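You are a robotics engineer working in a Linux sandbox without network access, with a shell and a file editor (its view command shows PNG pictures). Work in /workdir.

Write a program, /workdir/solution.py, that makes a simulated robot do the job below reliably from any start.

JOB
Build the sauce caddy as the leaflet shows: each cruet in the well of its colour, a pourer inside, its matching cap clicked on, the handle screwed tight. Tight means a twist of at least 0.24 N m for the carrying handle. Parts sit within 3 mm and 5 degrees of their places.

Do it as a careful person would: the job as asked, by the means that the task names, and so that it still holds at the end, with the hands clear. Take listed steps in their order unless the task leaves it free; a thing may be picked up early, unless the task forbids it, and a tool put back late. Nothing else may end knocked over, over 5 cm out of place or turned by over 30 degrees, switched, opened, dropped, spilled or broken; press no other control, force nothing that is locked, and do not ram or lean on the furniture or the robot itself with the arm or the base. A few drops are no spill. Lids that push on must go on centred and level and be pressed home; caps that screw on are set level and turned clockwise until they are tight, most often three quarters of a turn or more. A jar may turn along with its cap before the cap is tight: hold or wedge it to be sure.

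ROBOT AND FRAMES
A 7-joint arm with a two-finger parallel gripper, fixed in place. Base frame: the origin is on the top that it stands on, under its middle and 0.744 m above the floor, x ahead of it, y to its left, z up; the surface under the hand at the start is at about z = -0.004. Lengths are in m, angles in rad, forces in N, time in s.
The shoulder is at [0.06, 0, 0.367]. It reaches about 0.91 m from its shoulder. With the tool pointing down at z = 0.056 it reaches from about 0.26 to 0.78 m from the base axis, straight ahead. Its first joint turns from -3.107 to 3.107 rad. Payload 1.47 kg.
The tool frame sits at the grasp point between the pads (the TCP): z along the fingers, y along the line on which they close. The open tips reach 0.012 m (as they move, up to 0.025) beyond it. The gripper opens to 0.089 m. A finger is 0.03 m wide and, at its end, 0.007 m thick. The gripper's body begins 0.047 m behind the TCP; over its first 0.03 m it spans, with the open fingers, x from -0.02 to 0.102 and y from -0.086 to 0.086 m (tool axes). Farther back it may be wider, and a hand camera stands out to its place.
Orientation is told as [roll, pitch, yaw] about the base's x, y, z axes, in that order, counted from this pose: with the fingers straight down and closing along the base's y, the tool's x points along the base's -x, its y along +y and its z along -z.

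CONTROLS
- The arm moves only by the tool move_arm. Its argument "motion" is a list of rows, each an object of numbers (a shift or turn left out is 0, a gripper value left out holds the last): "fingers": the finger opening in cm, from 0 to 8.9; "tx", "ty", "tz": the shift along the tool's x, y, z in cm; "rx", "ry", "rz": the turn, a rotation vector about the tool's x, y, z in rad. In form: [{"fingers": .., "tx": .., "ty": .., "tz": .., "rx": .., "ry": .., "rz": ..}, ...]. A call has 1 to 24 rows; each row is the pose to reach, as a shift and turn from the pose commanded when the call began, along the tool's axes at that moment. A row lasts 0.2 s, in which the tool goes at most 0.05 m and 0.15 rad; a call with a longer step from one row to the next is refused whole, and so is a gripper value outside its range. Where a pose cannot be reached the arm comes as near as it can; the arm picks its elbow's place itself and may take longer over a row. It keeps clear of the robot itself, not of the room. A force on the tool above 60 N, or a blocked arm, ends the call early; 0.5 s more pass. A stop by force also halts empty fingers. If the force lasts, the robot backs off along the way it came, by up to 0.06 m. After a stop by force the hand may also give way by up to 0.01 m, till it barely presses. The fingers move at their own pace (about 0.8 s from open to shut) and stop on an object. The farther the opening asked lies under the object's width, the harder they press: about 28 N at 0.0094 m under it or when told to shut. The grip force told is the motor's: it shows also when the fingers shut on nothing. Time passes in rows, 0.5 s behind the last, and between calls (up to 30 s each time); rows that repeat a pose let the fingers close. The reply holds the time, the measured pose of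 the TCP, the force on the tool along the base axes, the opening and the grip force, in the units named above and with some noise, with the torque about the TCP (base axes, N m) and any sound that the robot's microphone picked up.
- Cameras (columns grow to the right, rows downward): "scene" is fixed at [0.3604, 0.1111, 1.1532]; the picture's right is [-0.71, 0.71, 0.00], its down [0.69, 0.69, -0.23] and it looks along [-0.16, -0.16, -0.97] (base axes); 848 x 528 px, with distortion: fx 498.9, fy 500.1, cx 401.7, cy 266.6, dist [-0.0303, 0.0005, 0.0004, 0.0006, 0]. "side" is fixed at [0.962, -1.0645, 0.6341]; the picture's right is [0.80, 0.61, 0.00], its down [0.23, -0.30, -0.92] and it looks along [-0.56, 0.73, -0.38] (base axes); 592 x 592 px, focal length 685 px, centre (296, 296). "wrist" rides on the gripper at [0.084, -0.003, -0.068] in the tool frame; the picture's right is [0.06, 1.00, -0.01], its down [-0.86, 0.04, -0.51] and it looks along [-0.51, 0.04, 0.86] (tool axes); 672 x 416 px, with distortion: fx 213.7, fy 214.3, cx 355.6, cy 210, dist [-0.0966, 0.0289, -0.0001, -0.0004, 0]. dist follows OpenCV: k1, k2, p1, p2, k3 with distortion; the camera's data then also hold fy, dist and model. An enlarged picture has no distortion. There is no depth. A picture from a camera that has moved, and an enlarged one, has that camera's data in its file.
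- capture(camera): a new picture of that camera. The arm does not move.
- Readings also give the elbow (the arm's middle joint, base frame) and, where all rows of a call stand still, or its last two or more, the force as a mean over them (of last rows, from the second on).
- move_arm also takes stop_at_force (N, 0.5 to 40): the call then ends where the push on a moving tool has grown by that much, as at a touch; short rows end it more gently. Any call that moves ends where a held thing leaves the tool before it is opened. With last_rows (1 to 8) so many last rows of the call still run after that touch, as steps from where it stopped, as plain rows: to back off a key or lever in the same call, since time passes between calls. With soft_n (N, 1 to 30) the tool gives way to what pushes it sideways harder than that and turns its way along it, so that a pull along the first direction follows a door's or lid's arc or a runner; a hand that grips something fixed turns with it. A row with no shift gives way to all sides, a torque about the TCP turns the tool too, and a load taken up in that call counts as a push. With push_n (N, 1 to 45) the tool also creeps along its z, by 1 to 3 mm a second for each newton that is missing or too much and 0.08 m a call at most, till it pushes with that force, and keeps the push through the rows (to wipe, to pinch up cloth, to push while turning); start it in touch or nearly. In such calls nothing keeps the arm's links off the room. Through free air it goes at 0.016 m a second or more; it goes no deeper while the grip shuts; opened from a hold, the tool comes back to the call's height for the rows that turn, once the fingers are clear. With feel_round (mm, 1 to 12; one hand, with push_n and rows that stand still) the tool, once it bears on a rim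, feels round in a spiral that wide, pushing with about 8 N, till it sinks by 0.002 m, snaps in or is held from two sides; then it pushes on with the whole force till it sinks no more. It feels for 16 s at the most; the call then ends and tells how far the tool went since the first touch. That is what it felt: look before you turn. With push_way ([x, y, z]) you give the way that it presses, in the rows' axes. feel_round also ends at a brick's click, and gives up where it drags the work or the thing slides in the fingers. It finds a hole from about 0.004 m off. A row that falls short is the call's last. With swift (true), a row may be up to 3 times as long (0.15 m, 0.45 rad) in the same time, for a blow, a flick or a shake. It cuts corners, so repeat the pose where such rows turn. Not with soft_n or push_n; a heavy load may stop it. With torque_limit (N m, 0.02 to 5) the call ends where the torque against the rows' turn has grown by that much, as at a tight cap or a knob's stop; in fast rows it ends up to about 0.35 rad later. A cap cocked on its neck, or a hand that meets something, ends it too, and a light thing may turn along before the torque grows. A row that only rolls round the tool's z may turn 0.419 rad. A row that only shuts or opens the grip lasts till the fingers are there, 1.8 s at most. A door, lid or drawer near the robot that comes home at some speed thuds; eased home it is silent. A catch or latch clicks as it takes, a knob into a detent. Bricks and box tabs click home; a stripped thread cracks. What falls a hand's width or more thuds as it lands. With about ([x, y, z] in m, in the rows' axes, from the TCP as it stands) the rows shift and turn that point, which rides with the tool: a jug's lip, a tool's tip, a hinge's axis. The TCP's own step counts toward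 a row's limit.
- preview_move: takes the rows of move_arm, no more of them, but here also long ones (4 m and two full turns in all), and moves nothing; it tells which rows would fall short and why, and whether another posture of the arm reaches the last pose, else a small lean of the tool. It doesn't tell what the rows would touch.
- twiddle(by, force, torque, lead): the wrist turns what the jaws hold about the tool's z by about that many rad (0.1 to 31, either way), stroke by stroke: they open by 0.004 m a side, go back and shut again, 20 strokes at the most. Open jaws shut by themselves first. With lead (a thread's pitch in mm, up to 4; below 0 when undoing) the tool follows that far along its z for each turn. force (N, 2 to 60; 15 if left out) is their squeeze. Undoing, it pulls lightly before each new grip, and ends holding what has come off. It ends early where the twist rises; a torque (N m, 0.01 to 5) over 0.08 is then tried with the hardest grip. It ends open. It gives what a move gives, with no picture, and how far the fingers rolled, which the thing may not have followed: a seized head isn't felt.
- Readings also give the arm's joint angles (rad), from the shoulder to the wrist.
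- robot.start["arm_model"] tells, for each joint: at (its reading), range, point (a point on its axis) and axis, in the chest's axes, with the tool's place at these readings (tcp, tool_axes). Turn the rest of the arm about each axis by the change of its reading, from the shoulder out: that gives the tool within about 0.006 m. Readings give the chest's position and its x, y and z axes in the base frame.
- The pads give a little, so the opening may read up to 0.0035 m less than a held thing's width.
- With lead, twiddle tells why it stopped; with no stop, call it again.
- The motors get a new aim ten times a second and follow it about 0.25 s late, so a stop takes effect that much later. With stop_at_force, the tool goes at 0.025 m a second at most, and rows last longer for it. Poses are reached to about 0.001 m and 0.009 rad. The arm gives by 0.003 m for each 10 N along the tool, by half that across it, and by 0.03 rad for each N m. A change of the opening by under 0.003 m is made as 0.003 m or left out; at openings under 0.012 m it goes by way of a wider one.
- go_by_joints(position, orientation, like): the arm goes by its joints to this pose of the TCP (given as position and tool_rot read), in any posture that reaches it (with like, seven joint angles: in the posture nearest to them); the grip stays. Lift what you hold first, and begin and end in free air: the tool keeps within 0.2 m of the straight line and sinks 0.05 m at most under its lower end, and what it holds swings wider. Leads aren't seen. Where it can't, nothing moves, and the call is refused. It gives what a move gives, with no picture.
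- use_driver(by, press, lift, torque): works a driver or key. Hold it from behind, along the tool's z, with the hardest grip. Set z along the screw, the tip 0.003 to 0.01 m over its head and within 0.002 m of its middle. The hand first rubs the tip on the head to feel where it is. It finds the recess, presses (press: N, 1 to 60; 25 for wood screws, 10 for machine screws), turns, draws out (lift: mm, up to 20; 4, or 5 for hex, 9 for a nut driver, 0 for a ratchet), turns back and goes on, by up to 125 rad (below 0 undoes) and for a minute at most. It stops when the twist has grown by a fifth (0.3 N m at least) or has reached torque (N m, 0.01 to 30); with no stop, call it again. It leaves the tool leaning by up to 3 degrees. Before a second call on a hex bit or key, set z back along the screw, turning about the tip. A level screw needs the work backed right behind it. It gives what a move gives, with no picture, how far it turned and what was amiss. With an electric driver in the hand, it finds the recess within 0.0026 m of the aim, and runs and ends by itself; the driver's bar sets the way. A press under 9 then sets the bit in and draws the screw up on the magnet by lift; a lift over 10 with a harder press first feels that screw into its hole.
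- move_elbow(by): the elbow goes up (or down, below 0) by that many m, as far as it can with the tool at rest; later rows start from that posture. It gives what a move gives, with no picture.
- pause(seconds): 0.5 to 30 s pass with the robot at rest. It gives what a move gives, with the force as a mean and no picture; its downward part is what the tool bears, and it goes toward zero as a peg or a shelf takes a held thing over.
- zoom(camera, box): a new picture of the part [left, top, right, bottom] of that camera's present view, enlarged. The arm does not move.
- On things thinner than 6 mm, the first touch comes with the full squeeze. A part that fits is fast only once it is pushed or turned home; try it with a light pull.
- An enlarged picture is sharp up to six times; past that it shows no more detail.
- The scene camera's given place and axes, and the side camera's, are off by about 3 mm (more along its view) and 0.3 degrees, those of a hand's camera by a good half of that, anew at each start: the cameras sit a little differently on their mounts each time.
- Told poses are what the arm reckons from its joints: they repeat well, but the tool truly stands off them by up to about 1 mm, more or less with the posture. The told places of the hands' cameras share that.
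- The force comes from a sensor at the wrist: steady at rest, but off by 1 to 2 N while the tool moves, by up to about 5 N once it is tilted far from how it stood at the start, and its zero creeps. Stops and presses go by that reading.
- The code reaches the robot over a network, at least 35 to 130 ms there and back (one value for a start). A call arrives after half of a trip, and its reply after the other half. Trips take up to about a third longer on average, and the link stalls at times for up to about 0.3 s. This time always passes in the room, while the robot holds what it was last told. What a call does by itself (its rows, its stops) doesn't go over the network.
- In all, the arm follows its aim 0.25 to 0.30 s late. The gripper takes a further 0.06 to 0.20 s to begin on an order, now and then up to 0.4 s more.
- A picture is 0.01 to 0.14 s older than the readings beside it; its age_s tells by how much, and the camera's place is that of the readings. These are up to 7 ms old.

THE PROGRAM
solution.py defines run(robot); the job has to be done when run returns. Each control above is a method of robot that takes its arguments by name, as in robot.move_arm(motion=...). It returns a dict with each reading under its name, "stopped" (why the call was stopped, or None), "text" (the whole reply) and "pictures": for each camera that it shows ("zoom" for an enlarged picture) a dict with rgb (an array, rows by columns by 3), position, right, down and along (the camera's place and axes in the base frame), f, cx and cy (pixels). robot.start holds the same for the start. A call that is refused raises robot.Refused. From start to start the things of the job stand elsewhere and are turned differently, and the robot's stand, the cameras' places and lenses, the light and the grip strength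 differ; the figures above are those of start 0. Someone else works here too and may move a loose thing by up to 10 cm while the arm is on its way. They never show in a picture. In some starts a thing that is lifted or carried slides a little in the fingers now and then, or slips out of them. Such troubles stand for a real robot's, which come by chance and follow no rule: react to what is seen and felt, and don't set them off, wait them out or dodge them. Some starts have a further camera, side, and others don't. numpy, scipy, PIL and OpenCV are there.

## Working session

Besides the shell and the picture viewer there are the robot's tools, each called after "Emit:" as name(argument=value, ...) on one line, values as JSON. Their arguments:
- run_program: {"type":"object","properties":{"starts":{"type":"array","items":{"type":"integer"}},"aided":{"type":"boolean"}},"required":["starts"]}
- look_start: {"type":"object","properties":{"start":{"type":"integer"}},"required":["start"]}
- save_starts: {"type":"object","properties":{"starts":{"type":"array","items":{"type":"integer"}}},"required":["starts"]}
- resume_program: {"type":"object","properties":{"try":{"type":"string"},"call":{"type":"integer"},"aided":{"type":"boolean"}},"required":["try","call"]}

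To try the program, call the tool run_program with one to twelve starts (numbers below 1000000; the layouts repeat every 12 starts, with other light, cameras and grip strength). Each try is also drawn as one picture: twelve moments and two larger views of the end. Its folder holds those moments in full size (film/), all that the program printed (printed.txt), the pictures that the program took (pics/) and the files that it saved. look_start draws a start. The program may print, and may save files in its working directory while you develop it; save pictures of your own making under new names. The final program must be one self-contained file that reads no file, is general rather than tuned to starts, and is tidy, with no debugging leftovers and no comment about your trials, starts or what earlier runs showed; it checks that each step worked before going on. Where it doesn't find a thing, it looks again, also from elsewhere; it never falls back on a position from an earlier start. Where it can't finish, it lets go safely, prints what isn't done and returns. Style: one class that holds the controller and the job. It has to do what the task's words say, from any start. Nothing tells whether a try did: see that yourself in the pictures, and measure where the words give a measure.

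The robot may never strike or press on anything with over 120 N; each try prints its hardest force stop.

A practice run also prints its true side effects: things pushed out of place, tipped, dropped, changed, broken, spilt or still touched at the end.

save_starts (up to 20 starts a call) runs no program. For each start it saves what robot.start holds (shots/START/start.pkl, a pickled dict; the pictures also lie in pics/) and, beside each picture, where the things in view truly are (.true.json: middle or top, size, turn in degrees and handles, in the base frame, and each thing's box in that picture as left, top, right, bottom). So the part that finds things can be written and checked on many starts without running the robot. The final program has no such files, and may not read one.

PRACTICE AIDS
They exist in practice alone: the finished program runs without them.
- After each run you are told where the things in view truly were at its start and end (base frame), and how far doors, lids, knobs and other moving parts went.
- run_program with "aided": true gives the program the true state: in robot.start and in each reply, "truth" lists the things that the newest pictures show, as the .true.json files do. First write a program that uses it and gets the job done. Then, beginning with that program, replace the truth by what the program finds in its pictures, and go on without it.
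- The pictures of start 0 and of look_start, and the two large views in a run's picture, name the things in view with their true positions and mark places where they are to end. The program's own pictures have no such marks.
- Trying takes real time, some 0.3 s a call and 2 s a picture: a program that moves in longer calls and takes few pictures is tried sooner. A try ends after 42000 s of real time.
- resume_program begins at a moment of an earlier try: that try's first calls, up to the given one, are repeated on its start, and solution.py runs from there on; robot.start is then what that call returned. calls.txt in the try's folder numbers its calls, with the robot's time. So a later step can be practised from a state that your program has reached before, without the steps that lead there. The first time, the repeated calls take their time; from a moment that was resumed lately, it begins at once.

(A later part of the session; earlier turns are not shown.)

```bash
cd /workdir; cat src/30_vision.py
```

```text
    # ------------------------------------------------------------------ pictures

    def view_of(self, picture):
        """A picture with its camera and its colour gradients."""
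        told = np.eye(4)
        told[:3] = np.column_stack([picture[key] for key in ("right", "down", "along", "position")])
        rgb = np.ascontiguousarray(picture["rgb"], np.uint8)
        slopes = self.slopes(rgb)
        grain = max(19.0, float(np.median(np.linalg.norm(slopes[0][::3, ::3], axis=2))))
        return SimpleNamespace(
            rgb=rgb, slopes=np.int16(slopes), grain=grain, field=self.edge_field(slopes, grain),
            told=told, tool=self.tool, gap=self.gap,
            focal=np.array([picture["f"], picture.get("fy", picture["f"])]),
            centre=np.array([picture["cx"], picture["cy"]]) - 0.5,
            dist=picture.get("dist"), size=np.array(rgb.shape[1::-1]))

    def look(self, point, span):
        """An enlarged picture of the wrist camera that is about span (m) high at the point."""
        whole = self.first_view
        point = self.apply(whole.tool @ np.linalg.inv(self.tool), point)
        power = np.clip(whole.size[1] / span / self.pixels_per_metre(whole, point), 1.05, 6)
        half = whole.size / power / 2
        middle = np.clip(self.project(whole, point), half, whole.size - half)
        reply = self.robot.zoom(camera="wrist", box=np.r_[middle - half, middle + half].tolist())
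        return self.view_of(reply["pictures"]["zoom"])

    @staticmethod
    def slopes(rgb):
        """The colour gradients along the columns and the rows, in 64ths of a level for each pixel."""
        smooth = cv2.GaussianBlur(np.float32(rgb), (0, 0), 0.7)
        return [cv2.Scharr(smooth, cv2.CV_32F, dx, 1 - dx, scale=2) for dx in (1, 0)]

    @staticmethod
    def edge_field(slopes, grain):
        """Per pixel, how plain an edge is (0 to 1) times the cosine and sine of twice its normal's angle."""
        gx, gy = slopes
        xx, yy, xy = (gx * gx).sum(2), (gy * gy).sum(2), (gx * gy).sum(2)
        size = np.sqrt(xx + yy)
        ridge = np.clip(size - cv2.GaussianBlur(size, (0, 0), 2.5) - 0.5 * grain, 0, None)
        plain = ridge / (ridge + 1.5 * grain + 0.1 * size) / (xx + yy + 1e-6)
        return cv2.GaussianBlur(np.dstack([(xx - yy) * plain, 2 * xy * plain]), (0, 0), 0.6)

    @staticmethod
    def sample(image, pixels):
        """The image's values at a (rows, columns, 2) array of pixel places."""
        return np.float32(cv2.remap(image, np.float32(pixels), None, cv2.INTER_LINEAR, borderMode=cv2.BORDER_REPLICATE))

    def camera(self, view):
        return view.told @ self.mount_fix

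    def project(self, view, points, camera=None):
        camera = self.camera(view) if camera is None else camera
        local = (points - camera[:3, 3]) @ camera[:3, :3]
        flat = local[..., :2] / np.maximum(local[..., 2:], 1e-3)
        if view.dist is not None:
            r2 = np.minimum((flat ** 2).sum(-1, keepdims=True), 4.0)
            flat = flat * (1 + r2 * (view.dist[0] + r2 * view.dist[1]))
        return flat * view.focal + view.centre

    def in_sight(self, view, points):
        """Which points lie inside the picture and are not hidden by the hand."""
        pixels = self.project(view, points)
        seen = ((pixels > 3) & (pixels < view.size - 4)).all(-1)
        to_tool = np.linalg.inv(view.tool)
        eye = self.apply(to_tool, self.camera(view)[:3, 3])
        rays = self.apply(to_tool, points) - eye + 1e-9
        for low, high in self.finger_boxes(view.gap):
            a, b = (low - 0.001 - eye) / rays, (high + 0.001 - eye) / rays
            enter, leave = np.minimum(a, b).max(-1), np.maximum(a, b).min(-1)
            seen &= ~((enter < leave) & (enter < 1) & (leave > 0))
        return seen

    # ------------------------------------------------------------------ edge models

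    @staticmethod
    def solid_edges(solid, eye, pitch):
        """Points and directions along a solid's rims and its outline as seen from the eye (mm)."""
        origin = np.array([*solid.get("at", (0, 0)), 0.0])
        eye = eye - origin
        points, ways = [], []
        profile = np.array([(0, solid["wall"][0][1]), *solid["wall"], (0, solid["wall"][-1][1])])
        bends = [(*profile[k], np.diff(profile[k - 1:k + 2], axis=0)) for k in range(1, len(profile) - 1)
                 if np.linalg.norm(profile[k] - solid["rims"], axis=1).min() > 5.5 and profile[k, 1] > 20]
        for radius, height, faces in [(*rim, None) for rim in solid["rims"]] + bends:
            angle = np.linspace(0, 2 * np.pi, max(12, int(2 * np.pi * radius / pitch)), endpoint=False)
            if faces is not None:
                outward = eye[0] * np.cos(angle) + eye[1] * np.sin(angle) - radius
                below, above = (dz * outward - dr * (eye[2] - height) for dr, dz in faces)
                angle = angle[below * above < 0]
            cos, sin = np.cos(angle), np.sin(angle)
            points.append(np.column_stack([radius * cos, radius * sin, np.full_like(cos, height)]))
            ways.append(np.column_stack([-sin, cos, 0 * cos]))
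        for (r0, z0), (r1, z1) in zip(solid["wall"], solid["wall"][1:]):
            if z1 - z0 < 2:
                continue
            grazing = (r0 + (r1 - r0) / (z1 - z0) * (eye[2] - z0)) / (np.hypot(*eye[:2]) + 1e-6)
            if abs(grazing) < 1:
                count = int(np.ceil((z1 - z0) * np.hypot(*eye[:2]) / np.linalg.norm(eye) / pitch))
                share = (np.arange(count)[:, None] + 0.5) / count
                for angle in np.arctan2(eye[1], eye[0]) + np.array([-1, 1]) * np.arccos(grazing):
                    a, b = (np.array([r * np.cos(angle), r * np.sin(angle), z]) for r, z in ((r0, z0), (r1, z1)))
                    points.append(a + share * (b - a))
                    ways.append(np.tile((b - a) / np.linalg.norm(b - a), (count, 1)))
        return np.vstack(points) + origin, np.vstack(ways)

    @staticmethod
    def hidden_by(kind, points, eye, skin=-0.15):
        """Which points a part hides from the eye; both in its own frame (mm)."""
        rays = eye - points
        rays /= np.linalg.norm(rays, axis=1, keepdims=True)
        steps = np.r_[0.8, 1.5, 2.5, np.arange(4, 30, 2.0), np.arange(30, 170, 4.0)]
        path = (points[:, None] + rays[:, None] * steps[:, None]).reshape(-1, 3)
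        inside = np.zeros(len(path), bool)
        for solid in SHAPES[kind]:
            wall, (x, y) = np.array(solid["wall"]), solid.get("at", (0, 0))
            near = np.flatnonzero((path[:, 2] > wall[0, 1] - skin) & (path[:, 2] < wall[-1, 1] + skin))
            radius, height = np.hypot(path[near, 0] - x, path[near, 1] - y), path[near, 2]
            solid_there = radius < np.interp(height, wall[:, 1], wall[:, 0]) + skin
            if "bore" in solid:
                bore = np.array(solid["bore"])
                solid_there &= radius > np.interp(height, bore[:, 1], bore[:, 0], -1, -1) - skin
            inside[near[solid_there]] = True
        return inside.reshape(len(points), len(steps)).any(1)

    def pieces(self, part):
        """A part by itself or, for the base, with all that has been put on it."""
        riders = [rider for rider in self.parts if part.kind == "base" and rider.seat is not None]
        return [part] + [SimpleNamespace(kind=rider.kind, pose=part.pose @ rider.seat) for rider in riders]

    def edges_seen(self, view, part, others=()):
        """The edge points of a part that the view can show, their directions (part's frame, m) and their share."""
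        unit = self.scale * 1e-3
        lens = self.camera(view)[:3, 3]
        pieces = self.pieces(part)
        others = [other for other in others if part.kind != "base" or other.seat is None]
        points, ways, count = [], [], 0
        for piece in pieces:
            eye = self.apply(np.linalg.inv(piece.pose), lens) / unit
            pitch = max(2.5 * np.linalg.norm(eye) / view.focal[0], 3.0 if len(SHAPES[part.kind]) > 1 else 0.7)
            own, along = map(np.vstack, zip(*(self.solid_edges(s, eye, pitch) for s in SHAPES[piece.kind])))
            keep = ~self.hidden_by(piece.kind, own, eye)
            count += keep.sum()
            world = self.apply(piece.pose, own * unit)
            keep &= self.in_sight(view, world)
            for other in pieces + others:
                if other is not piece and keep.any() and np.linalg.norm((other.pose - piece.pose)[:2, 3]) < 0.13:
                    inverse = np.linalg.inv(other.pose)
                    keep[keep] = ~self.hidden_by(other.kind, self.apply(inverse, world[keep]) / unit,
                                                 self.apply(inverse, lens) / unit, skin=0.3)
            points.append(world[keep])
            ways.append(along[keep] @ piece.pose[:3, :3].T)
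        points = self.apply(np.linalg.inv(part.pose), np.vstack(points))
        return points, np.vstack(ways) @ part.pose[:3, :3], len(points) / max(count, 1)

    def pixels_per_metre(self, view, point):
        camera = self.camera(view)
        return view.focal[0] / max(0.02, (point - camera[:3, 3]) @ camera[:3, 2])

    def drawn(self, view, poses, points, ways):
        """Pixels and unit normals of a part's edges, for one pose or a stack of them."""
        turn = np.swapaxes(poses[..., :3, :3], -1, -2)
        world = points @ turn + poses[..., None, :3, 3]
        pixels = self.project(view, world)
        along = self.project(view, world + 1e-4 * ways @ turn) - pixels
        return pixels, along[..., ::-1] * [1, -1] / (np.linalg.norm(along, axis=-1, keepdims=True) + 1e-12)

    def rate_poses(self, view, poses, points, ways, step):
        """How well each of many poses, about step (m) apart, lies on the picture's edges."""
        thin = slice(None, None, len(points) // 250 + 1)
        pixels, normals = self.drawn(view, poses, points[thin], ways[thin])
        blur = 0.4 * step * self.pixels_per_metre(view, self.apply(poses[0], points.mean(0)))
        field = self.sample(cv2.GaussianBlur(view.field, (0, 0), blur) if blur > 0.7 else view.field, pixels)
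        nx, ny = normals[..., 0], normals[..., 1]
        return (field[..., 0] * (nx * nx - ny * ny) + field[..., 1] * 2 * nx * ny).mean(1)

    def match_edges(self, view, pose, points, ways, reach):
        """Looks across each model edge, about as far as reach (m), for the picture's edge."""
        pixels, normals = self.drawn(view, pose, points, ways)
        along = normals[:, ::-1] * [-1, 1]
        span = max(1.5, reach * self.pixels_per_metre(view, self.apply(pose, points.mean(0))))
        steps = np.arange(-np.ceil(span) - 3, np.ceil(span) + 4)
        probes = pixels[:, None] + normals[:, None] * steps[:, None]
        gx, gy = (sum(self.sample(slope, probes + k * along[:, None]) for k in (-1.5, 0, 1.5)) / 3
                  for slope in view.slopes)
        across, lengthwise = (np.linalg.norm(gx * way[:, None, :1] + gy * way[:, None, 1:], axis=2)
                              for way in (normals, along))
        before, middle, after = across[:, 2:-4], across[:, 3:-3], across[:, 4:-2]
        plain = np.clip((middle - np.minimum(across[:, :-6], across[:, 6:])) / view.grain - 0.7, 0, None)
        plain = plain / (plain + 1.5)
        plain *= (middle >= before) & (middle > after) & (lengthwise[:, 3:-3] < 0.5 * middle)
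        merit = plain * middle ** 0.25 * np.exp(-(steps[3:-3] / span) ** 2)
        pick = np.arange(len(points)), merit.argmax(1)
        bend = np.minimum(before[pick] - 2 * middle[pick] + after[pick], -1e-6)
        offsets = steps[3:-3][pick[1]] + np.clip(0.5 * (before[pick] - after[pick]) / bend, -0.5, 0.5)
        return SimpleNamespace(view=view, points=points, normals=normals,
                               pixels=pixels + normals * offsets[:, None],
                               weights=plain[pick] / (1 + (offsets / (0.7 * span)) ** 4))

    @staticmethod
    def solve(matches, draw, slack, values=None):
        """Least squares for the values that put draw(values, match) on the matched edges.

        slack is each value's expected spread about zero.
        """
        slack = np.asarray(slack, float)
        values = np.zeros(len(slack)) if values is None else values
        for _ in range(2):
            normal, pull = np.eye(len(slack)), -values / slack
            for match in matches:
                miss, *nudged = (((match.pixels - draw(values + nudge, match)) * match.normals).sum(1)
                                 for nudge in [0, *np.diag(slack / 100)])
                slope = (miss - np.array(nudged)) * 100
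                normal += (slope * match.weights / 9) @ slope.T
                pull += (slope * match.weights / 9) @ miss
            values = values + np.linalg.solve(normal, pull) * slack
        return values

    def fit(self, view, part, search=0.006, rise=0.0, tilt=0.0, others=(), trials=None, level=0.005):
        """Fits a part near its pose and gives a copy with the new pose and a score from 0 to 1.

        search is how far to slide it level first (unless trial poses are given); rise (m) and
        tilt (rad) are how far its height and its axis are expected to be off.
        """
        found = SimpleNamespace(**{**vars(part), "score": 0.0, "shown": 0.0, "match": None})
        others = [other for other in others if other is not part]
        points, ways, _ = self.edges_seen(view, found, others)
        if len(points) < 12:
            return found
        step = max(0.0007, search / 10)
        if trials is None:
            offsets = np.arange(-round(search / step), round(search / step) + 1) * step
            trials = np.tile(part.pose, (len(offsets) ** 2, 1, 1))
            trials[:, :2, 3] += np.reshape(np.meshgrid(offsets, offsets), (2, -1)).T
        found.pose = start = trials[self.rate_poses(view, trials, points, ways, step).argmax()]
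        points, ways, found.shown = self.edges_seen(view, found, others)
        if len(points) < 12:
            return found
        pivot = self.apply(start, points.mean(0))

        def moved(values):
            return self.frame(pivot + values[:3], values[3:]) @ self.frame(-pivot) @ start

        spin = 0.1 if len(SHAPES[part.kind]) > 1 or abs(start[2, 2]) < 0.9 else 0.0
        values = None
        for reach in (0.0015, 0.001, 0.001, 0.0006, 0.0006):
            values = self.solve([self.match_edges(view, found.pose, points, ways, reach)],
                                lambda x, _: self.project(view, self.apply(moved(x), points)),
                                np.array([level, level, rise, tilt, tilt, spin]) + 1e-6, values)
            found.pose = moved(values)
        found.match = self.match_edges(view, found.pose, points, ways, 0.0007)
        found.score = float(found.match.weights.mean())
        return found

    def fit_mount(self, pose, sightings):
        """The wrist camera's true seat, the kit's size and the base's pose, from several fits of the base."""

        def draw(values, match):
            camera = self.camera(match.view) @ self.frame(values[7:10], values[10:])
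            placed = pose @ self.frame(values[:3], values[3:6])
            return self.project(match.view, self.apply(placed, match.points * (1 + values[6])), camera)

        values = self.solve([sighting.match for sighting in sightings], draw,
                            [0.01] * 3 + [0.002, 0.002, 0.05, 0.03] + [0.002] * 3 + [0.004] * 3)
        self.mount_fix = self.mount_fix @ self.frame(values[7:10], values[10:])
        self.scale *= 1 + values[6]
        return pose @ self.frame(values[:3], [0, 0, values[5]])

    # ------------------------------------------------------------------ finding parts

    def resting(self, kind, place, yaw=0.0, tilt=0.0):
        """The pose of a part that rests on the table with the middle of its axis over a place."""
        wall = np.vstack([solid["wall"] for solid in SHAPES[kind]]) * self.scale * 1e-3
        pose = self.frame(turn=yaw * UP) @ self.frame(turn=(0, tilt, 0))
        pose[:2, 3] = place[:2] - pose[:2, 2] * wall[:, 1].max() / 2
        pose[2, 3] = self.table + (wall[:, 0] * np.sin(tilt) - wall[:, 1] * np.cos(tilt)).max()
        return pose

    def length(self, kind):
        return max(solid["wall"][-1][1] for solid in SHAPES[kind]) * self.scale * 1e-3

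    def middle(self, part):
        return self.apply(part.pose, UP * self.length(part.kind) / 2)

    def ring_round(self, part, radius):
        """Points on the table round a part."""
        angle = np.linspace(0, 2 * np.pi, 24, endpoint=False)
        return [*self.middle(part)[:2], self.table] + radius * np.column_stack([np.cos(angle), np.sin(angle), 0 * angle])

    def unexplained(self, view, others):
        """A mask of the picture without the parts that are known."""
        mask = np.ones(view.rgb.shape[:2], np.uint8)
        for other in others:
            pixels = self.project(view, self.surface(other))
            if other.kind != "guard" and abs(pixels).max() < 1e4:
                cv2.fillConvexPoly(mask, cv2.convexHull(np.int32(pixels.round())), 0)
        return cv2.erode(mask, np.ones((5, 5)))

    def likely_poses(self, view, kind, rest, around, radius, count, others=()):
        """The best places for a resting part, by matching its edges in the picture laid flat."""
        tilt, level = np.radians(rest[0]), self.table + rest[1] * self.scale * 1e-3
        lens, unit = self.camera(view)[:3, 3], self.scale * 1e-3
        ticks = np.linspace(-radius, radius, 60)
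        area = np.column_stack([np.reshape(np.meshgrid(ticks, ticks), (2, -1)).T + around[:2], np.full(3600, level)])
        area = area[self.in_sight(view, area)]
        if len(area) < 9:
            return []
        centre = area.mean(0)
        cell = np.clip(1 / self.pixels_per_metre(view, centre), 0.001, 0.002)
        xs, ys = (np.arange(area[:, k].min() - 0.05, area[:, k].max() + 0.05, cell) for k in (0, 1))
        pixels = self.project(view, np.dstack([*np.meshgrid(xs, ys), np.full((len(ys), len(xs)), level)]))
        field = self.edge_field(self.slopes(self.sample(view.rgb, pixels)), view.grain)
        field *= ((pixels > 1) & (pixels < view.size - 2)).all(-1, keepdims=True)
        field *= self.sample(self.unexplained(view, others), pixels)[..., None]
        lying = 0 < rest[0] < 180
        field = cv2.GaussianBlur(field, (0, 0), 1.2 if lying or len(SHAPES[kind]) > 1 else 0.6)
        yaws = (np.arange(0, 2 * np.pi, 0.1) if lying else
                np.arange(0, FIFTH, 0.04) if len(SHAPES[kind]) > 1 else np.zeros(1))
        best, best_yaw = np.zeros((2, *field.shape[:2]))
        for yaw in yaws:
            pose = self.resting(kind, centre, yaw, tilt)
            eye = self.apply(np.linalg.inv(pose), lens) / unit
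            points, ways = map(np.vstack, zip(*(self.solid_edges(s, eye, 1.0) for s in SHAPES[kind])))
            points, ways = self.apply(pose, points * unit), ways @ pose[:3, :3].T
            keep = abs(points[:, 2] - level) < (0.7 * rest[1] if lying else 2) * unit
            a, b = (lens[:2] + (p - lens)[:, :2] * (level - lens[2]) / (p[:, 2:] - lens[2])
                    for p in (points[keep], points[keep] + 1e-4 * ways[keep]))
            twice = 2 * np.arctan2(*(b - a).T[::-1])
            cells = np.round((a - centre[:2]) / cell).astype(int)
            half = abs(cells).max()
            response = 0
            for channel, wave in enumerate((-np.cos(twice), -np.sin(twice))):
                kernel = np.zeros((2 * half + 1, 2 * half + 1), np.float32)
                np.add.at(kernel, (cells[:, 1] + half, cells[:, 0] + half), wave / len(wave))
                response = response + cv2.filter2D(field[..., channel], -1, kernel, borderType=cv2.BORDER_CONSTANT)
            best_yaw[response > best] = yaw
            best = np.maximum(best, response)
        best *= np.hypot(*np.meshgrid(xs - around[0], ys - around[1])) < radius
        rows, columns = np.nonzero((best == ndimage.maximum_filter(best, int(0.016 / cell))) & (best > 0.03))
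        return [self.resting(kind, np.array([xs[columns[k]], ys[rows[k]]]), best_yaw[rows[k], columns[k]], tilt)
                for k in np.argsort(-best[rows, columns])[:count]]

    @staticmethod
    def tint(rgb):
        return np.log(np.float32(rgb) + 20) @ np.array([[1, 0.5, 1 / 3], [-1, 0.5, 1 / 3], [0, -1, 1 / 3]], np.float32)

    def paint(self, view, part, well=None):
        """A part's colour (or that of a well's ring) against the table, as in PAINTS."""
        unit = self.scale * 1e-3
        circles = ([(24.8, 26), (26.3, 23), (21.8, 22)] if part.kind == "base" else
                   [(21, 40), (21, 25), (17, 53.6), (14, 57.3)] if part.kind == "cruet" else
                   [(16, 12), (16, 20), (16, 27), (14, 33), (14.5, 0)])
        angle = np.linspace(0, 2 * np.pi, 36, endpoint=False)
        x, y = (0, 0) if well is None else WELLS[well]
        points = np.vstack([np.column_stack([x + r * np.cos(angle), y + r * np.sin(angle), z + 0 * angle])
                            for r, z in circles])
        eye = self.apply(np.linalg.inv(part.pose), self.camera(view)[:3, 3]) / unit
        world = self.apply(part.pose, points * unit)
        keep = ~self.hidden_by(part.kind, points, eye) & self.in_sight(view, world)
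        if keep.sum() < 10:
            return np.full(3, np.nan)
        own = np.median(self.sample(view.rgb, self.project(view, world[keep])[None])[0], axis=0)
        beside = self.project(view, self.ring_round(part, (100 if part.kind == "base" else 45) * unit))
        return self.tint(own) - self.tint(np.median(self.sample(view.rgb, beside[None])[0], axis=0))

    def appraise(self, views, seed, others):
        """A sighting as rated by all views that have it in sight, with its colours and how plain each edge point is."""
        fits = [self.fit(view, seed, 0.0025, others=others) for view in views
                if self.in_sight(view, self.middle(seed)[None])[0]]
        fits = sorted((fit for fit in fits if fit.shown > 0.5), key=lambda fit: -fit.score)
        wells = {"base": range(5), "cruet": [None], "cap": [None]}.get(seed.kind, [])
        paints = [[self.paint(fit.match.view, fit, well) for well in wells] for fit in fits[:3]]
        return SimpleNamespace(
            kind=seed.kind, pose=seed.pose, colour=None, seat=None, lost=False,
            paint=np.ma.filled(np.ma.median(np.ma.masked_invalid(paints), axis=0), 0) if wells and fits else None,
            score=np.average([0.4] + [fit.score for fit in fits[:3]], weights=[0.3] + [fit.shown for fit in fits[:3]]),
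            weights=np.concatenate([[], *(fit.match.weights for fit in fits)]))

    def sightings(self, views, kind, rests, around, radius, count, others=()):
        """Where the views show a part of a kind, best first."""
        seeds = [self.fit(view, SimpleNamespace(kind=kind, pose=pose), 0.002, others=others)
                 for view in views for rest in rests
                 for pose in self.likely_poses(view, kind, rest, around, radius, count, others)]
        found = []
        for seed in sorted(seeds, key=lambda seed: -seed.score * seed.shown ** 0.5):
            if seed.score > 0.38 and seed.shown > 0.5 and not any(
                    np.linalg.norm(self.middle(seed) - self.middle(other)) < 0.008
                    and seed.pose[:3, 2] @ other.pose[:3, 2] > 0.96 for other in found):
                found.append(self.appraise(views, seed, others))
        return sorted(found, key=lambda part: -part.score)
```

```bash
cd /workdir; cat src/40_survey.py; sed -n 1,250p src/50_job.py
```

```text
    # ------------------------------------------------------------------ taking stock

    def look_wide(self):
        """Two pictures that together cover the table on one side of the hand."""
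        camera = self.tool @ np.linalg.inv(self.first_view.tool) @ self.first_view.told
        return [self.look(self.apply(camera, (side, -0.19, 1)), 0.83) for side in (-0.42, 0.42)]

    def overview(self, position, twist):
        self.cruise(self.path(self.stance(self.tool), np.array([*position[:2], LOOKOUT_HEIGHT, twist, 0])))
        return self.look_wide()

    def find_base(self, position):
        """Finds the base, and roughly the kit's size, by looking round from over a place."""
        for twist in (0.0, 1.5, 2.9, -1.5):
            best = []
            for view in self.overview(position, twist):
                for self.scale in np.arange(0.88, 1.13, 0.04):
                    for pose in self.likely_poses(view, "base", RESTS["base"][0], position, 0.5, 1):
                        base = self.fit(view, SimpleNamespace(kind="base", pose=pose), 0.002, rise=0.01)
                        best.append((base.score * min(1, base.shown + 0.3), self.scale, base))
            merit, self.scale, base = max(best, key=lambda entry: entry[0], default=(0, 1.0, None))
            if merit > 0.5:
                return base
        raise RuntimeError("the base was not found")

    def measure_base(self):
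        """Views the base from all sides, which also tells the table's height and the camera's true seat."""
        position = self.tool[:3, 3]
        for _ in range(4):
            base = self.find_base(position)
            position, views = base.pose[:3, 3], []
            for distance, twist, lean in ((0.28, -1.2, 0), (0.16, -2.2, 0.3), (0.1, -1, 0), (0.13, 0, -0.4),
                                          (0.16, 1, 0), (0.1, 2.2, 0.3), (0.28, 1.5, 0)):
                pose = self.backed(self.tool_pose(position + 0.045 * UP, twist, lean), distance)
                self.cruise(self.path(self.stance(self.tool), self.stance(pose)))
                views.append(self.look(position + 0.02 * UP, 0.22))
                seen = self.fit(views[-1], base, 0.012, rise=0.01, tilt=0.01)
                if seen.score < PLAIN["base"]:
                    break
            else:
                for search in (0.012, 0.004, 0.002):
                    fits = [self.fit(view, base, search, rise=0.01, tilt=0.01) for view in views]
                    base.pose = self.fit_mount(base.pose, fits)
                fits = [self.fit(view, base, 0.002) for view in views]
                if max(np.linalg.norm((fit.pose - base.pose)[:3, 3]) for fit in fits) < 0.0015:
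                    self.table = base.pose[2, 3]
                    self.base = self.appraise(views, base, ())
                    self.parts, self.wells = [self.base], dict(zip(self.name_colours(self.base.paint), WELLS))
                    return
        raise RuntimeError("the base could not be measured")

    @staticmethod
    def name_colours(paints):
        """Gives each of five paints another of the five colours."""
        misfit = ((np.vstack(paints)[:, None] - [PAINTS[colour] for colour in COLOURS]) ** 2).sum(2)
        return [COLOURS[k] for k in linear_sum_assignment(misfit)[1]]

    def overlap(self, one, other):
        """Whether two parts would take up the same piece of the table."""
        one, other = (cv2.convexHull(self.surface(part)[:, :2].astype(np.float32) * 1e3) for part in (one, other))
        return cv2.intersectConvexConvex(one, other)[0] > 0.2 * min(map(cv2.contourArea, (one, other)))

    def find_parts(self):
        """Finds all loose parts and tells their colours apart."""
        views, middle = [], self.bearing(self.base.pose[:3, 3])
        for aside, twist in ((-0.65, 1.57), (-0.65, -1.57), (0, -1.57), (0, 1.57), (0.7, 1.57), (0.7, -1.57)):
            views += self.overview(SHOULDER + 0.38 * np.array([np.cos(middle + aside), np.sin(middle + aside)]), twist)
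        missing, seen = self.sort_out(views)
        self.map_bare_table(views)
        self.find_leaflet(views)
        views.clear()
        self.map_work_area()
        for kind in missing:
            part = SimpleNamespace(kind=kind, pose=self.base.pose, colour=None, seat=None, lost=True, paint=None)
            hints = [hint for hint in seen if hint.kind == kind and self.may_be(part, hint)]
            if not any(self.inspect(part, spot) for spot in self.promising_spots(hints)[:3]):
                self.search(part, nearby=False)
            self.parts.append(part)
            self.map_work_area()
        for kind in ("cruet", "cap"):
            five = [part for part in self.parts if part.kind == kind]
            for part, colour in zip(five, self.name_colours([part.paint for part in five])):
                part.colour = colour

    def sort_out(self, views):
        """Takes the best sightings that can all be true at once; gives the kinds still missing and all sightings."""
        missing = [kind for kind, _ in STEPS]
        seen = [part for kind in HANDLING for part in self.sightings(
            views, kind, RESTS[kind][:1], self.base.pose[:3, 3], 0.7, missing.count(kind) + 2)]
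        for part in sorted(seen, key=lambda part: -part.score - 0.1 * (part.kind in ("handle", "cruet"))):
            if part.kind in missing and part.score > PLAIN[part.kind] and not any(
                    self.overlap(part, other) for other in self.parts):
                self.parts.append(part)
                missing.remove(part.kind)
        return missing, seen

    def on_leaflet(self, places, across, up):
        """Points on the leaflet at shares of its width and height.

        A place tells how far its foot and its two sides are from the base's middle, and in which direction it stands.
        """
        foot, right, left, way = places.T[..., None]
        rise = up * (left - right) * LEAFLET_HEIGHT
        spots = (foot + rise * np.cos(LEAFLET_SLOPE) + 1j * (right + across * (left - right))) * np.exp(1j * way)
        return np.dstack([spots.real, spots.imag, rise * np.sin(LEAFLET_SLOPE)]) + self.base.pose[:3, 3]

    def rate_leaflets(self, views, places, margin):
        """For each place, how much lighter and yellower it is just inside the leaflet's lower half than outside."""
        shares = np.linspace(0.04, 0.96, 12)
        outline = np.array([[*shares, *np.repeat([0, 1], 12)], [*np.zeros(12), *np.tile(shares / 2, 2)]]) - 0.5
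        rims = np.array([self.on_leaflet(places, *(0.5 + outline * size)) for size in (1 - margin, 1 + margin)])
        merits = np.zeros(len(places))
        for view in views:
            pixels, tint = self.project(view, rims), self.tint(cv2.blur(view.rgb, (3, 3)))
            _, yellower, lighter = (self.sample(tint, pixels[0]) - self.sample(tint, pixels[1])).T
            contrast = np.clip(lighter + 4 * yellower, 0, 0.4) * (lighter > -0.05)
            merits += ((contrast.T - 0.1) * ((pixels > 0) & (pixels < view.size)).all((0, 3))).sum(1)
        return merits

    def find_leaflet(self, views):
        """Finds the leaflet's stand, which the hand could topple, and keeps points on its face and its sides."""
        foot, aside, way = np.mgrid[0.1:0.4:0.015, -0.2:0.2:0.025, 0:2 * np.pi:0.08].reshape(3, -1)
        places = np.column_stack([foot, aside - 0.21, aside + 0.21, way])
        places = places[np.argsort(self.rate_leaflets(views, places, 0.09))[-6:]]
        feet = np.mgrid[-0.02:0.02:0.001, 0:1, 0:1, -0.08:0.08:0.005].reshape(4, -1).T
        widths = np.mgrid[0:1, -0.09:0.09:0.003, -0.09:0.09:0.003, 0:1].reshape(4, -1).T
        for place, (changes, margin) in itertools.product(places, ((feet, 0.02), (widths, 0.015), (feet, 0.012))):
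            place += changes[self.rate_leaflets(views, place + changes, margin).argmax()]
        merits = self.rate_leaflets(views, places, 0.03)
        self.log("LEAFLET", places[merits.argmax()], np.diff(places[merits.argmax()])[1], merits.max())
        if merits.max() > 15:
            face = self.on_leaflet(places, *np.mgrid[0:1:32j, 0:1:24j].reshape(2, -1))[merits.argmax()]
            sides = np.r_[face[:24], face[-24:]]
            self.leaflet = np.vstack([face, *np.linspace(sides, sides * [1, 1, 0] + self.table * UP, 8)])

    def map_work_area(self):
        """Notes the area over which the kit lies, and where in it the hand has room."""
        self.work_area = ConvexHull(np.vstack([SHOULDER] + [self.surface(part)[:, :2] for part in self.parts])).equations
        places = np.array([SHOULDER + radius * np.array([np.cos(angle), np.sin(angle)])
                           for radius in np.arange(0.31, 0.53, 0.035) for angle in np.arange(-2, 2, 0.035 / radius)])
        beyond = self.beyond_work_area(places)
        self.roomy_places = places[beyond <= max(-0.05, np.sort(beyond)[15])]

    def map_bare_table(self, views):
        """Keeps of some views only what in them looks like the table round the parts."""
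        tints = (self.tint(cv2.blur(view.rgb, (5, 5))) for view in views)
        if not self.overviews:
            beside = np.vstack([self.ring_round(part, 0.1 if part is self.base else 0.04) for part in self.parts])
            self.table_tints = np.vstack([self.tint(self.sample(
                cv2.blur(view.rgb, (5, 5)), self.project(view, beside)[None])[0][self.in_sight(view, beside)])
                for view in views])
        usual = np.median(self.table_tints, axis=0)
        spread = np.maximum(5 * np.median(abs(self.table_tints - usual), axis=0), [0.04, 0.06, 0.2])
        for view, tint in zip(views, tints):
            bare = np.uint8(cv2.blur(np.float32((abs(tint - usual) < spread).all(2)), (15, 15)) > 0.8)
            self.overviews.append(SimpleNamespace(**{**vars(view), "rgb": None, "slopes": None, "field": None}, bare=bare))
    # ------------------------------------------------------------------ keeping track of parts

    @staticmethod
    def by_ends(grip):
        return abs(grip[1, 2]) > 0.5

    def width(self, kind, grip=FINGERS_DOWN):
        """How far apart a part holds the fingers."""
        return self.length(kind) if self.by_ends(grip) else HANDLING[kind].width * self.scale * 1e-3

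    def opening(self, kind, grip):
        return min(self.width(kind, grip) + 0.018, WIDEST)

    def look_at(self, part):
        return self.look(self.middle(part), 0.22 if part is self.base else HANDLING[part.kind].span)

    def note_pose(self, part, pose):
        """Takes over a measured pose; what sits on the base goes with it."""
        part.pose, part.lost = pose, False
        for rider in self.parts:
            if rider.seat is not None:
                rider.pose = self.base.pose @ rider.seat

    def spun(self, part, most):
        """A part's pose and, where it would look different, its poses turned by up to most about the vertical."""
        if len(SHAPES[part.kind]) == 1 and abs(part.pose[2, 2]) > 0.9:
            return [part.pose]
        middle = self.middle(part)
        return [self.frame(middle, turn * UP) @ self.frame(-middle) @ part.pose
                for turn in np.linspace(-most, most, 2 * round(most / 0.05) + 1)]

    def confirm(self, part, search=0.012):
        """Measures a part where it should be; if it isn't there, it counts as lost."""
        view = self.look_at(part)
        if part is self.base:
            part.pose[2, 3] = self.table
        for most in (0.05, 0.45):
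            seen = max((self.fit(view, self.posed(part, start), search, rise=0.001, others=self.others(part),
                                 tilt=0.02 * (abs(start[2, 2]) < 0.999)) for start in self.spun(part, most)),
                       key=lambda fit: fit.score)
            if seen.score > PLAIN[part.kind] + 0.1:
                break
        if seen.score < PLAIN[part.kind] - (0.1 if part is self.base else 0.02):
            part.lost = True
            raise InterruptedError(f"the {part.kind} is not where it was")
        self.note_pose(part, seen.pose)

    @staticmethod
    def posed(part, pose):
        return SimpleNamespace(**{**vars(part), "pose": pose})

    def others(self, part):
        return [other for other in self.parts if other is not part and not other.lost]

    def may_be(self, part, seen):
        """Whether a sighting can be the part: on a free piece of the table, and of its colour."""
        loose = [other for other in self.others(part) if other.seat is None and other is not self.held]
        if any(self.overlap(seen, other) for other in loose if (other.kind == "guard") == (part.kind == "guard")):
            return False
        return part.paint is None or seen.paint is None or part is min(
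            [part] + [other for other in loose if other.kind == part.kind],
            key=lambda other: np.linalg.norm(other.paint - seen.paint))

    def visit(self, viewpoint, opening=None):
        """Goes to a pose that can be done without, and tells whether the hand got there."""
        try:
            self.travel(viewpoint, opening)
        except InterruptedError as upset:
            self.recover(upset)
            return False
        return True

    def inspect(self, part, place):
        """Looks at a place closely from several sides, and tells whether the part is there, in whatever pose."""
        place, views, others = np.r_[place[:2], self.table + self.length(part.kind) / 2], [], self.others(part)
        for twists in np.array_split(TWISTS * (-1 if self.stance(self.tool)[3] > 0 else 1), 4):
            poses = [self.backed(self.tool_pose(place, twist, lean), back) for twist in twists[2:-2]
                     for lean in (0, -0.3, 0.3) for back in (0.1, 0.14, 0.2)]
            cost = self.awkwardness(poses, self.gap, part, self.raised) + [10 * pose[2, 3] for pose in poses]
            best = self.best_pose(poses, np.where(cost < 15, cost, np.inf), self.raised, 0.0)
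            if best is not None and self.visit(poses[best]):
                views.append(self.look(place, HANDLING[part.kind].span + 0.03))
        seen = self.sightings(views, part.kind, RESTS[part.kind], place, 0.035, 2, others)
        for view, tilt in itertools.product(views, [np.radians(tilt) for tilt, _ in RESTS[part.kind] if tilt % 180]):
            fits = [self.fit(view, self.posed(part, self.resting(part.kind, place, yaw, tilt)), 0.012, others=others)
                    for yaw in np.arange(0, 2 * np.pi, 0.2)]
            seen.append(self.appraise(views, max(fits, key=lambda fit: fit.score * fit.shown), others))
        for other in sorted(seen, key=lambda other: -other.score)[:5]:
            if abs(other.pose[2, 2]) < 0.1:
                about = self.frame(self.middle(other), np.pi * UP) @ self.frame(-self.middle(other))
                seen.append(self.appraise(views, self.posed(other, about @ other.pose), others))
        seen = [other for other in seen if other.score > PLAIN[part.kind] + 0.03 and self.may_be(part, other)]
        if seen:
            chance = 0.55 * max(other.weights.mean() for other in seen)
            best = max(seen, key=lambda other: (other.weights - chance).sum())
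            self.note_pose(part, best.pose)
            part.paint = best.paint if part.paint is None else part.paint
        return bool(seen)

    def promising_spots(self, hints, near=None):
        """The places of the sightings that are worth a close look, best first."""
        spots = [self.middle(hint) for hint in hints]
        merits = [np.average([hint.score, 0.35], weights=[len(hint.weights), 40]) - PLAIN[hint.kind]
                  - max(self.beyond_work_area(spot), 0) - (0 if near is None else 0.15 * np.linalg.norm(spot - near))
                  - (np.linalg.norm(spot[:2] - SHOULDER) < 0.12) for hint, spot in zip(hints, spots)]
        return [spots[k] for k in np.argsort(merits)[::-1] if merits[k] > -0.17]

    def review(self, views):
        """Counts those loose parts as lost that the views should show and don't."""
        for part in self.others(self.base):
            if part.seat is None and part is not self.held:
                seen = self.appraise(views, part, self.others(part))
                part.lost = len(seen.weights) > 100 and seen.score < PLAIN[part.kind] - 0.17

    def search(self, part, nearby=True):
        """Looks for a lost part, first round its last place and then all over the table."""
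        around, places = np.r_[self.middle(part)[:2], self.table + 0.02], self.roomy_places
        bearings, radii = self.bearing(places.T), np.linalg.norm(places - SHOULDER, axis=1)
        outposts = places[[(bearings + radii).argmax(), (radii - bearings).argmax(), radii.argmax()]]
        stations = [(self.roomy_place(around), 0.2), (self.roomy_place(around), 0.45)] * nearby + [
            (place, 0.9) for place in sorted(outposts, key=lambda place: np.linalg.norm(place - self.tool[:2, 3]))]
        inspected = []
        for place, radius in stations:
            views = []
            for twist in np.array([2.4, 0.8, -0.8, -2.4]) * (1 if self.stance(self.tool)[3] > 0 else -1):
                self.visit(self.tool_pose([*place, min(0.2 + radius / 5, 0.33)], twist), None if self.held else WIDEST)
                views += [self.look(around, 0.3)] if radius < 0.3 else self.look_wide()
            self.map_bare_table(views)
            self.review(views if radius < 0.3 else [])
            hints = self.sightings(views, part.kind, RESTS[part.kind], around, radius, 6, self.others(part))
            hints, tries = [hint for hint in hints if self.may_be(part, hint)], len(inspected) + 3
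            views.clear()
            if part is self.base and hints and hints[0].score > PLAIN["base"]:
                misfits = [np.linalg.norm(np.roll(hints[0].paint, -k, axis=0) - part.paint) for k in range(5)]
                self.note_pose(part, hints[0].pose @ self.frame(turn=np.argmin(misfits) * FIFTH * UP))
                return
            for spot in [] if part is self.base else self.promising_spots(hints, around if nearby else None):
                if len(inspected) < tries and all(np.linalg.norm((spot - other)[:2]) > 0.025 for other in inspected):
                    inspected.append(spot)
                    if self.inspect(part, spot):
                        return
        raise RuntimeError(f"the {part.kind} was not found")

    # ------------------------------------------------------------------ picking up

    def grips(self, part):
        """Tool poses in which the fingers can close on a part, grouped by how it then sits in the hand."""
        spec, unit, axis = HANDLING[part.kind], self.scale * 1e-3, part.pose[:3, 2]
        point, middle = self.apply(part.pose, spec.grip * unit * UP), self.middle(part)
        lowest = self.surface(part)[:, 2].min() + 0.0025
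        if axis[2] > 0.9:
            lowest = part.pose[2, 3] + spec.tips * unit
            leans = (0,) if part.kind == "guard" else (0, 0.2, -0.2, 0.4, -0.4, 0.6)
            ways = [(point, TWISTS, lean, 0.009 * np.clip(2 * lean, -1, 1)) for lean in leans]
        elif axis[2] < -0.9:
            ways = [(middle, TWISTS, 0.95, 0.007), (middle, TWISTS, -0.45, -0.002)]
        else:
            along = self.bearing(point) - np.arctan2(axis[1], axis[0])
            across = self.bearing(middle) - np.arctan2(axis[1], axis[0]) + np.array([-0.5, 0.5]) * np.pi
            ways = [(point, [along + turn], lean, aside) for turn, aside in ((0, 0.004), (np.pi, -0.004))
                    for lean in (-0.45, -0.35, -0.2, -0.1, 0, 0.2, 0.45, 0.8)]
            if self.length(part.kind) < WIDEST - 0.005:
                ways += [(middle, across, lean, aside) for lean in (-0.4, 0, 0.3, 0.6) for aside in (0, 0.008, -0.008)]
        groups = []
        for spot, twists, lean, aside in ways:
            poses = [self.tool_pose(spot, twist, lean) for twist in twists]
            depth = min(0.014, (spot[2] - lowest - 0.015 * abs(np.sin(lean)) + aside * np.sin(lean)) / np.cos(lean))
            reach = self.tip_reach(self.width(part.kind, np.linalg.inv(poses[0]) @ part.pose))
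            if depth > 0.002:
                groups.append([pose @ self.frame((aside, 0, depth - reach)) for pose in poses])
        return groups

    def onward_cost(self, part, grip, seat):
        """What it takes to get a part from a grip to its seat, if need be by way of the table."""
        return min(self.seatings(part, grip, seat)[1].min(), DETOUR + 8 * self.setting_lean(part, grip)[1]
                   + 2 * abs(self.upright_lean(grip)))

    def pickings(self, part, resting, seat):
        """The tool poses that grip a part in a resting pose, and what each costs until it is in its seat."""
        groups, costs = self.grips(self.posed(part, resting)), []
        for poses in groups:
            grip = np.linalg.inv(poses[0]) @ resting
            costs.append(self.awkwardness(poses, self.opening(part.kind, grip), part, self.backed))
            if np.isfinite(costs[-1].min()):
                costs[-1] += self.onward_cost(part, grip, seat)
        return sum(groups, []), np.concatenate(costs)

    def pick(self, part, seat):
        """Takes a part up in a grip that suits its seat, looking at it twice on the way."""
        poses, cost = self.pickings(part, part.pose, seat)
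        best = self.best_pose(poses, cost, self.backed, 0.1)
        if best is None:
            raise RuntimeError(f"the {part.kind} is out of reach")
        grip = np.linalg.inv(poses[best]) @ part.pose
        opening = self.opening(part.kind, grip)
        clear = self.tip_reach(opening) - self.surface(self.posed(part, grip))[:, 2].min()
        self.travel(self.backed(poses[best], 0.1), opening)
        self.confirm(part)
        self.go(self.backed(part.pose @ np.linalg.inv(grip), clear + 0.015), 0.02, opening, stop_at_force=6)
        self.confirm(part, 0.004)
        self.go(part.pose @ np.linalg.inv(grip), 0.01, stop_at_force=6)
        self.grasp(part, self.width(part.kind, grip))
        self.held, self.grip = part, np.linalg.inv(self.tool) @ part.pose
        self.grip[1, 3] = grip[1, 3]
        self.go(self.raised(self.tool, 0.02), 0.01)
        self.go(self.backed(self.tool, 0.04), 0.02)
        self.check_grip(self.look_at(part))

    def grasp(self, part, width):
        self.set_fingers(width - 0.01)
        if abs(self.gap + 0.001 - width) > 0.005:
            self.set_fingers(max(self.gap, width) + 0.015)
            raise InterruptedError(f"the fingers missed the {part.kind}")

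    def check_grip(self, view):
        """Measures how the part sits between the fingers, where it may have slid, swung or spun."""
        part, fits = self.held, []
        pad = self.apply(part.pose, HANDLING[part.kind].grip * self.scale * 1e-3 * UP)
        upsets = np.array([self.frame(pad - slide * UP, swing * self.tool[:3, 1]) @ self.frame(-pad)
                           for swing in np.arange(-0.3, 0.31, 0.03) for slide in np.arange(-0.002, 0.016, 0.0007)])
        for start in self.spun(part, 0.3 * (part.kind == "guard")):
            fits += [self.fit(view, self.posed(part, start), 0.002, rise=0.002, tilt=0.03, trials=trials, level=0.0005)
                     for trials in (start[None], upsets @ start)]
        seen = max(fits, key=lambda fit: fit.score)
        if seen.score > PLAIN[part.kind]:
            part.pose, self.grip = seen.pose, np.linalg.inv(self.tool) @ seen.pose

    def let_go(self, spare):
        self.held = None
        self.ease_off()
        self.set_fingers(self.gap + spare)

    # ------------------------------------------------------------------ putting down

    def upright_lean(self, grip):
        """The tool's lean at which a part in this grip is upright."""
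        return np.pi if self.by_ends(grip) else np.arctan2(grip[0, 2], -grip[2, 2])

    def holding_at(self, grip, foot, twist, lean=None):
        """The tool pose that has a gripped part's foot at a point; without a lean the part is upright."""
        pose = self.tool_pose(foot, twist, self.upright_lean(grip) if lean is None else lean)
        return self.frame(foot - (pose @ grip)[:3, 3]) @ pose

    def setting_lean(self, part, grip):
        """The lean at which to set a part on the table, and the tilt at which it will rest: 0 if it can stand."""
        if self.by_ends(grip):
            return 0.0, np.pi / 2
        slack = 0.0 if part.kind in ("handle", "guard") else 0.28
        upright, tilt = self.upright_lean(grip), 0.0
        if not -0.45 - slack < upright < 1.25 + slack / 2:
```

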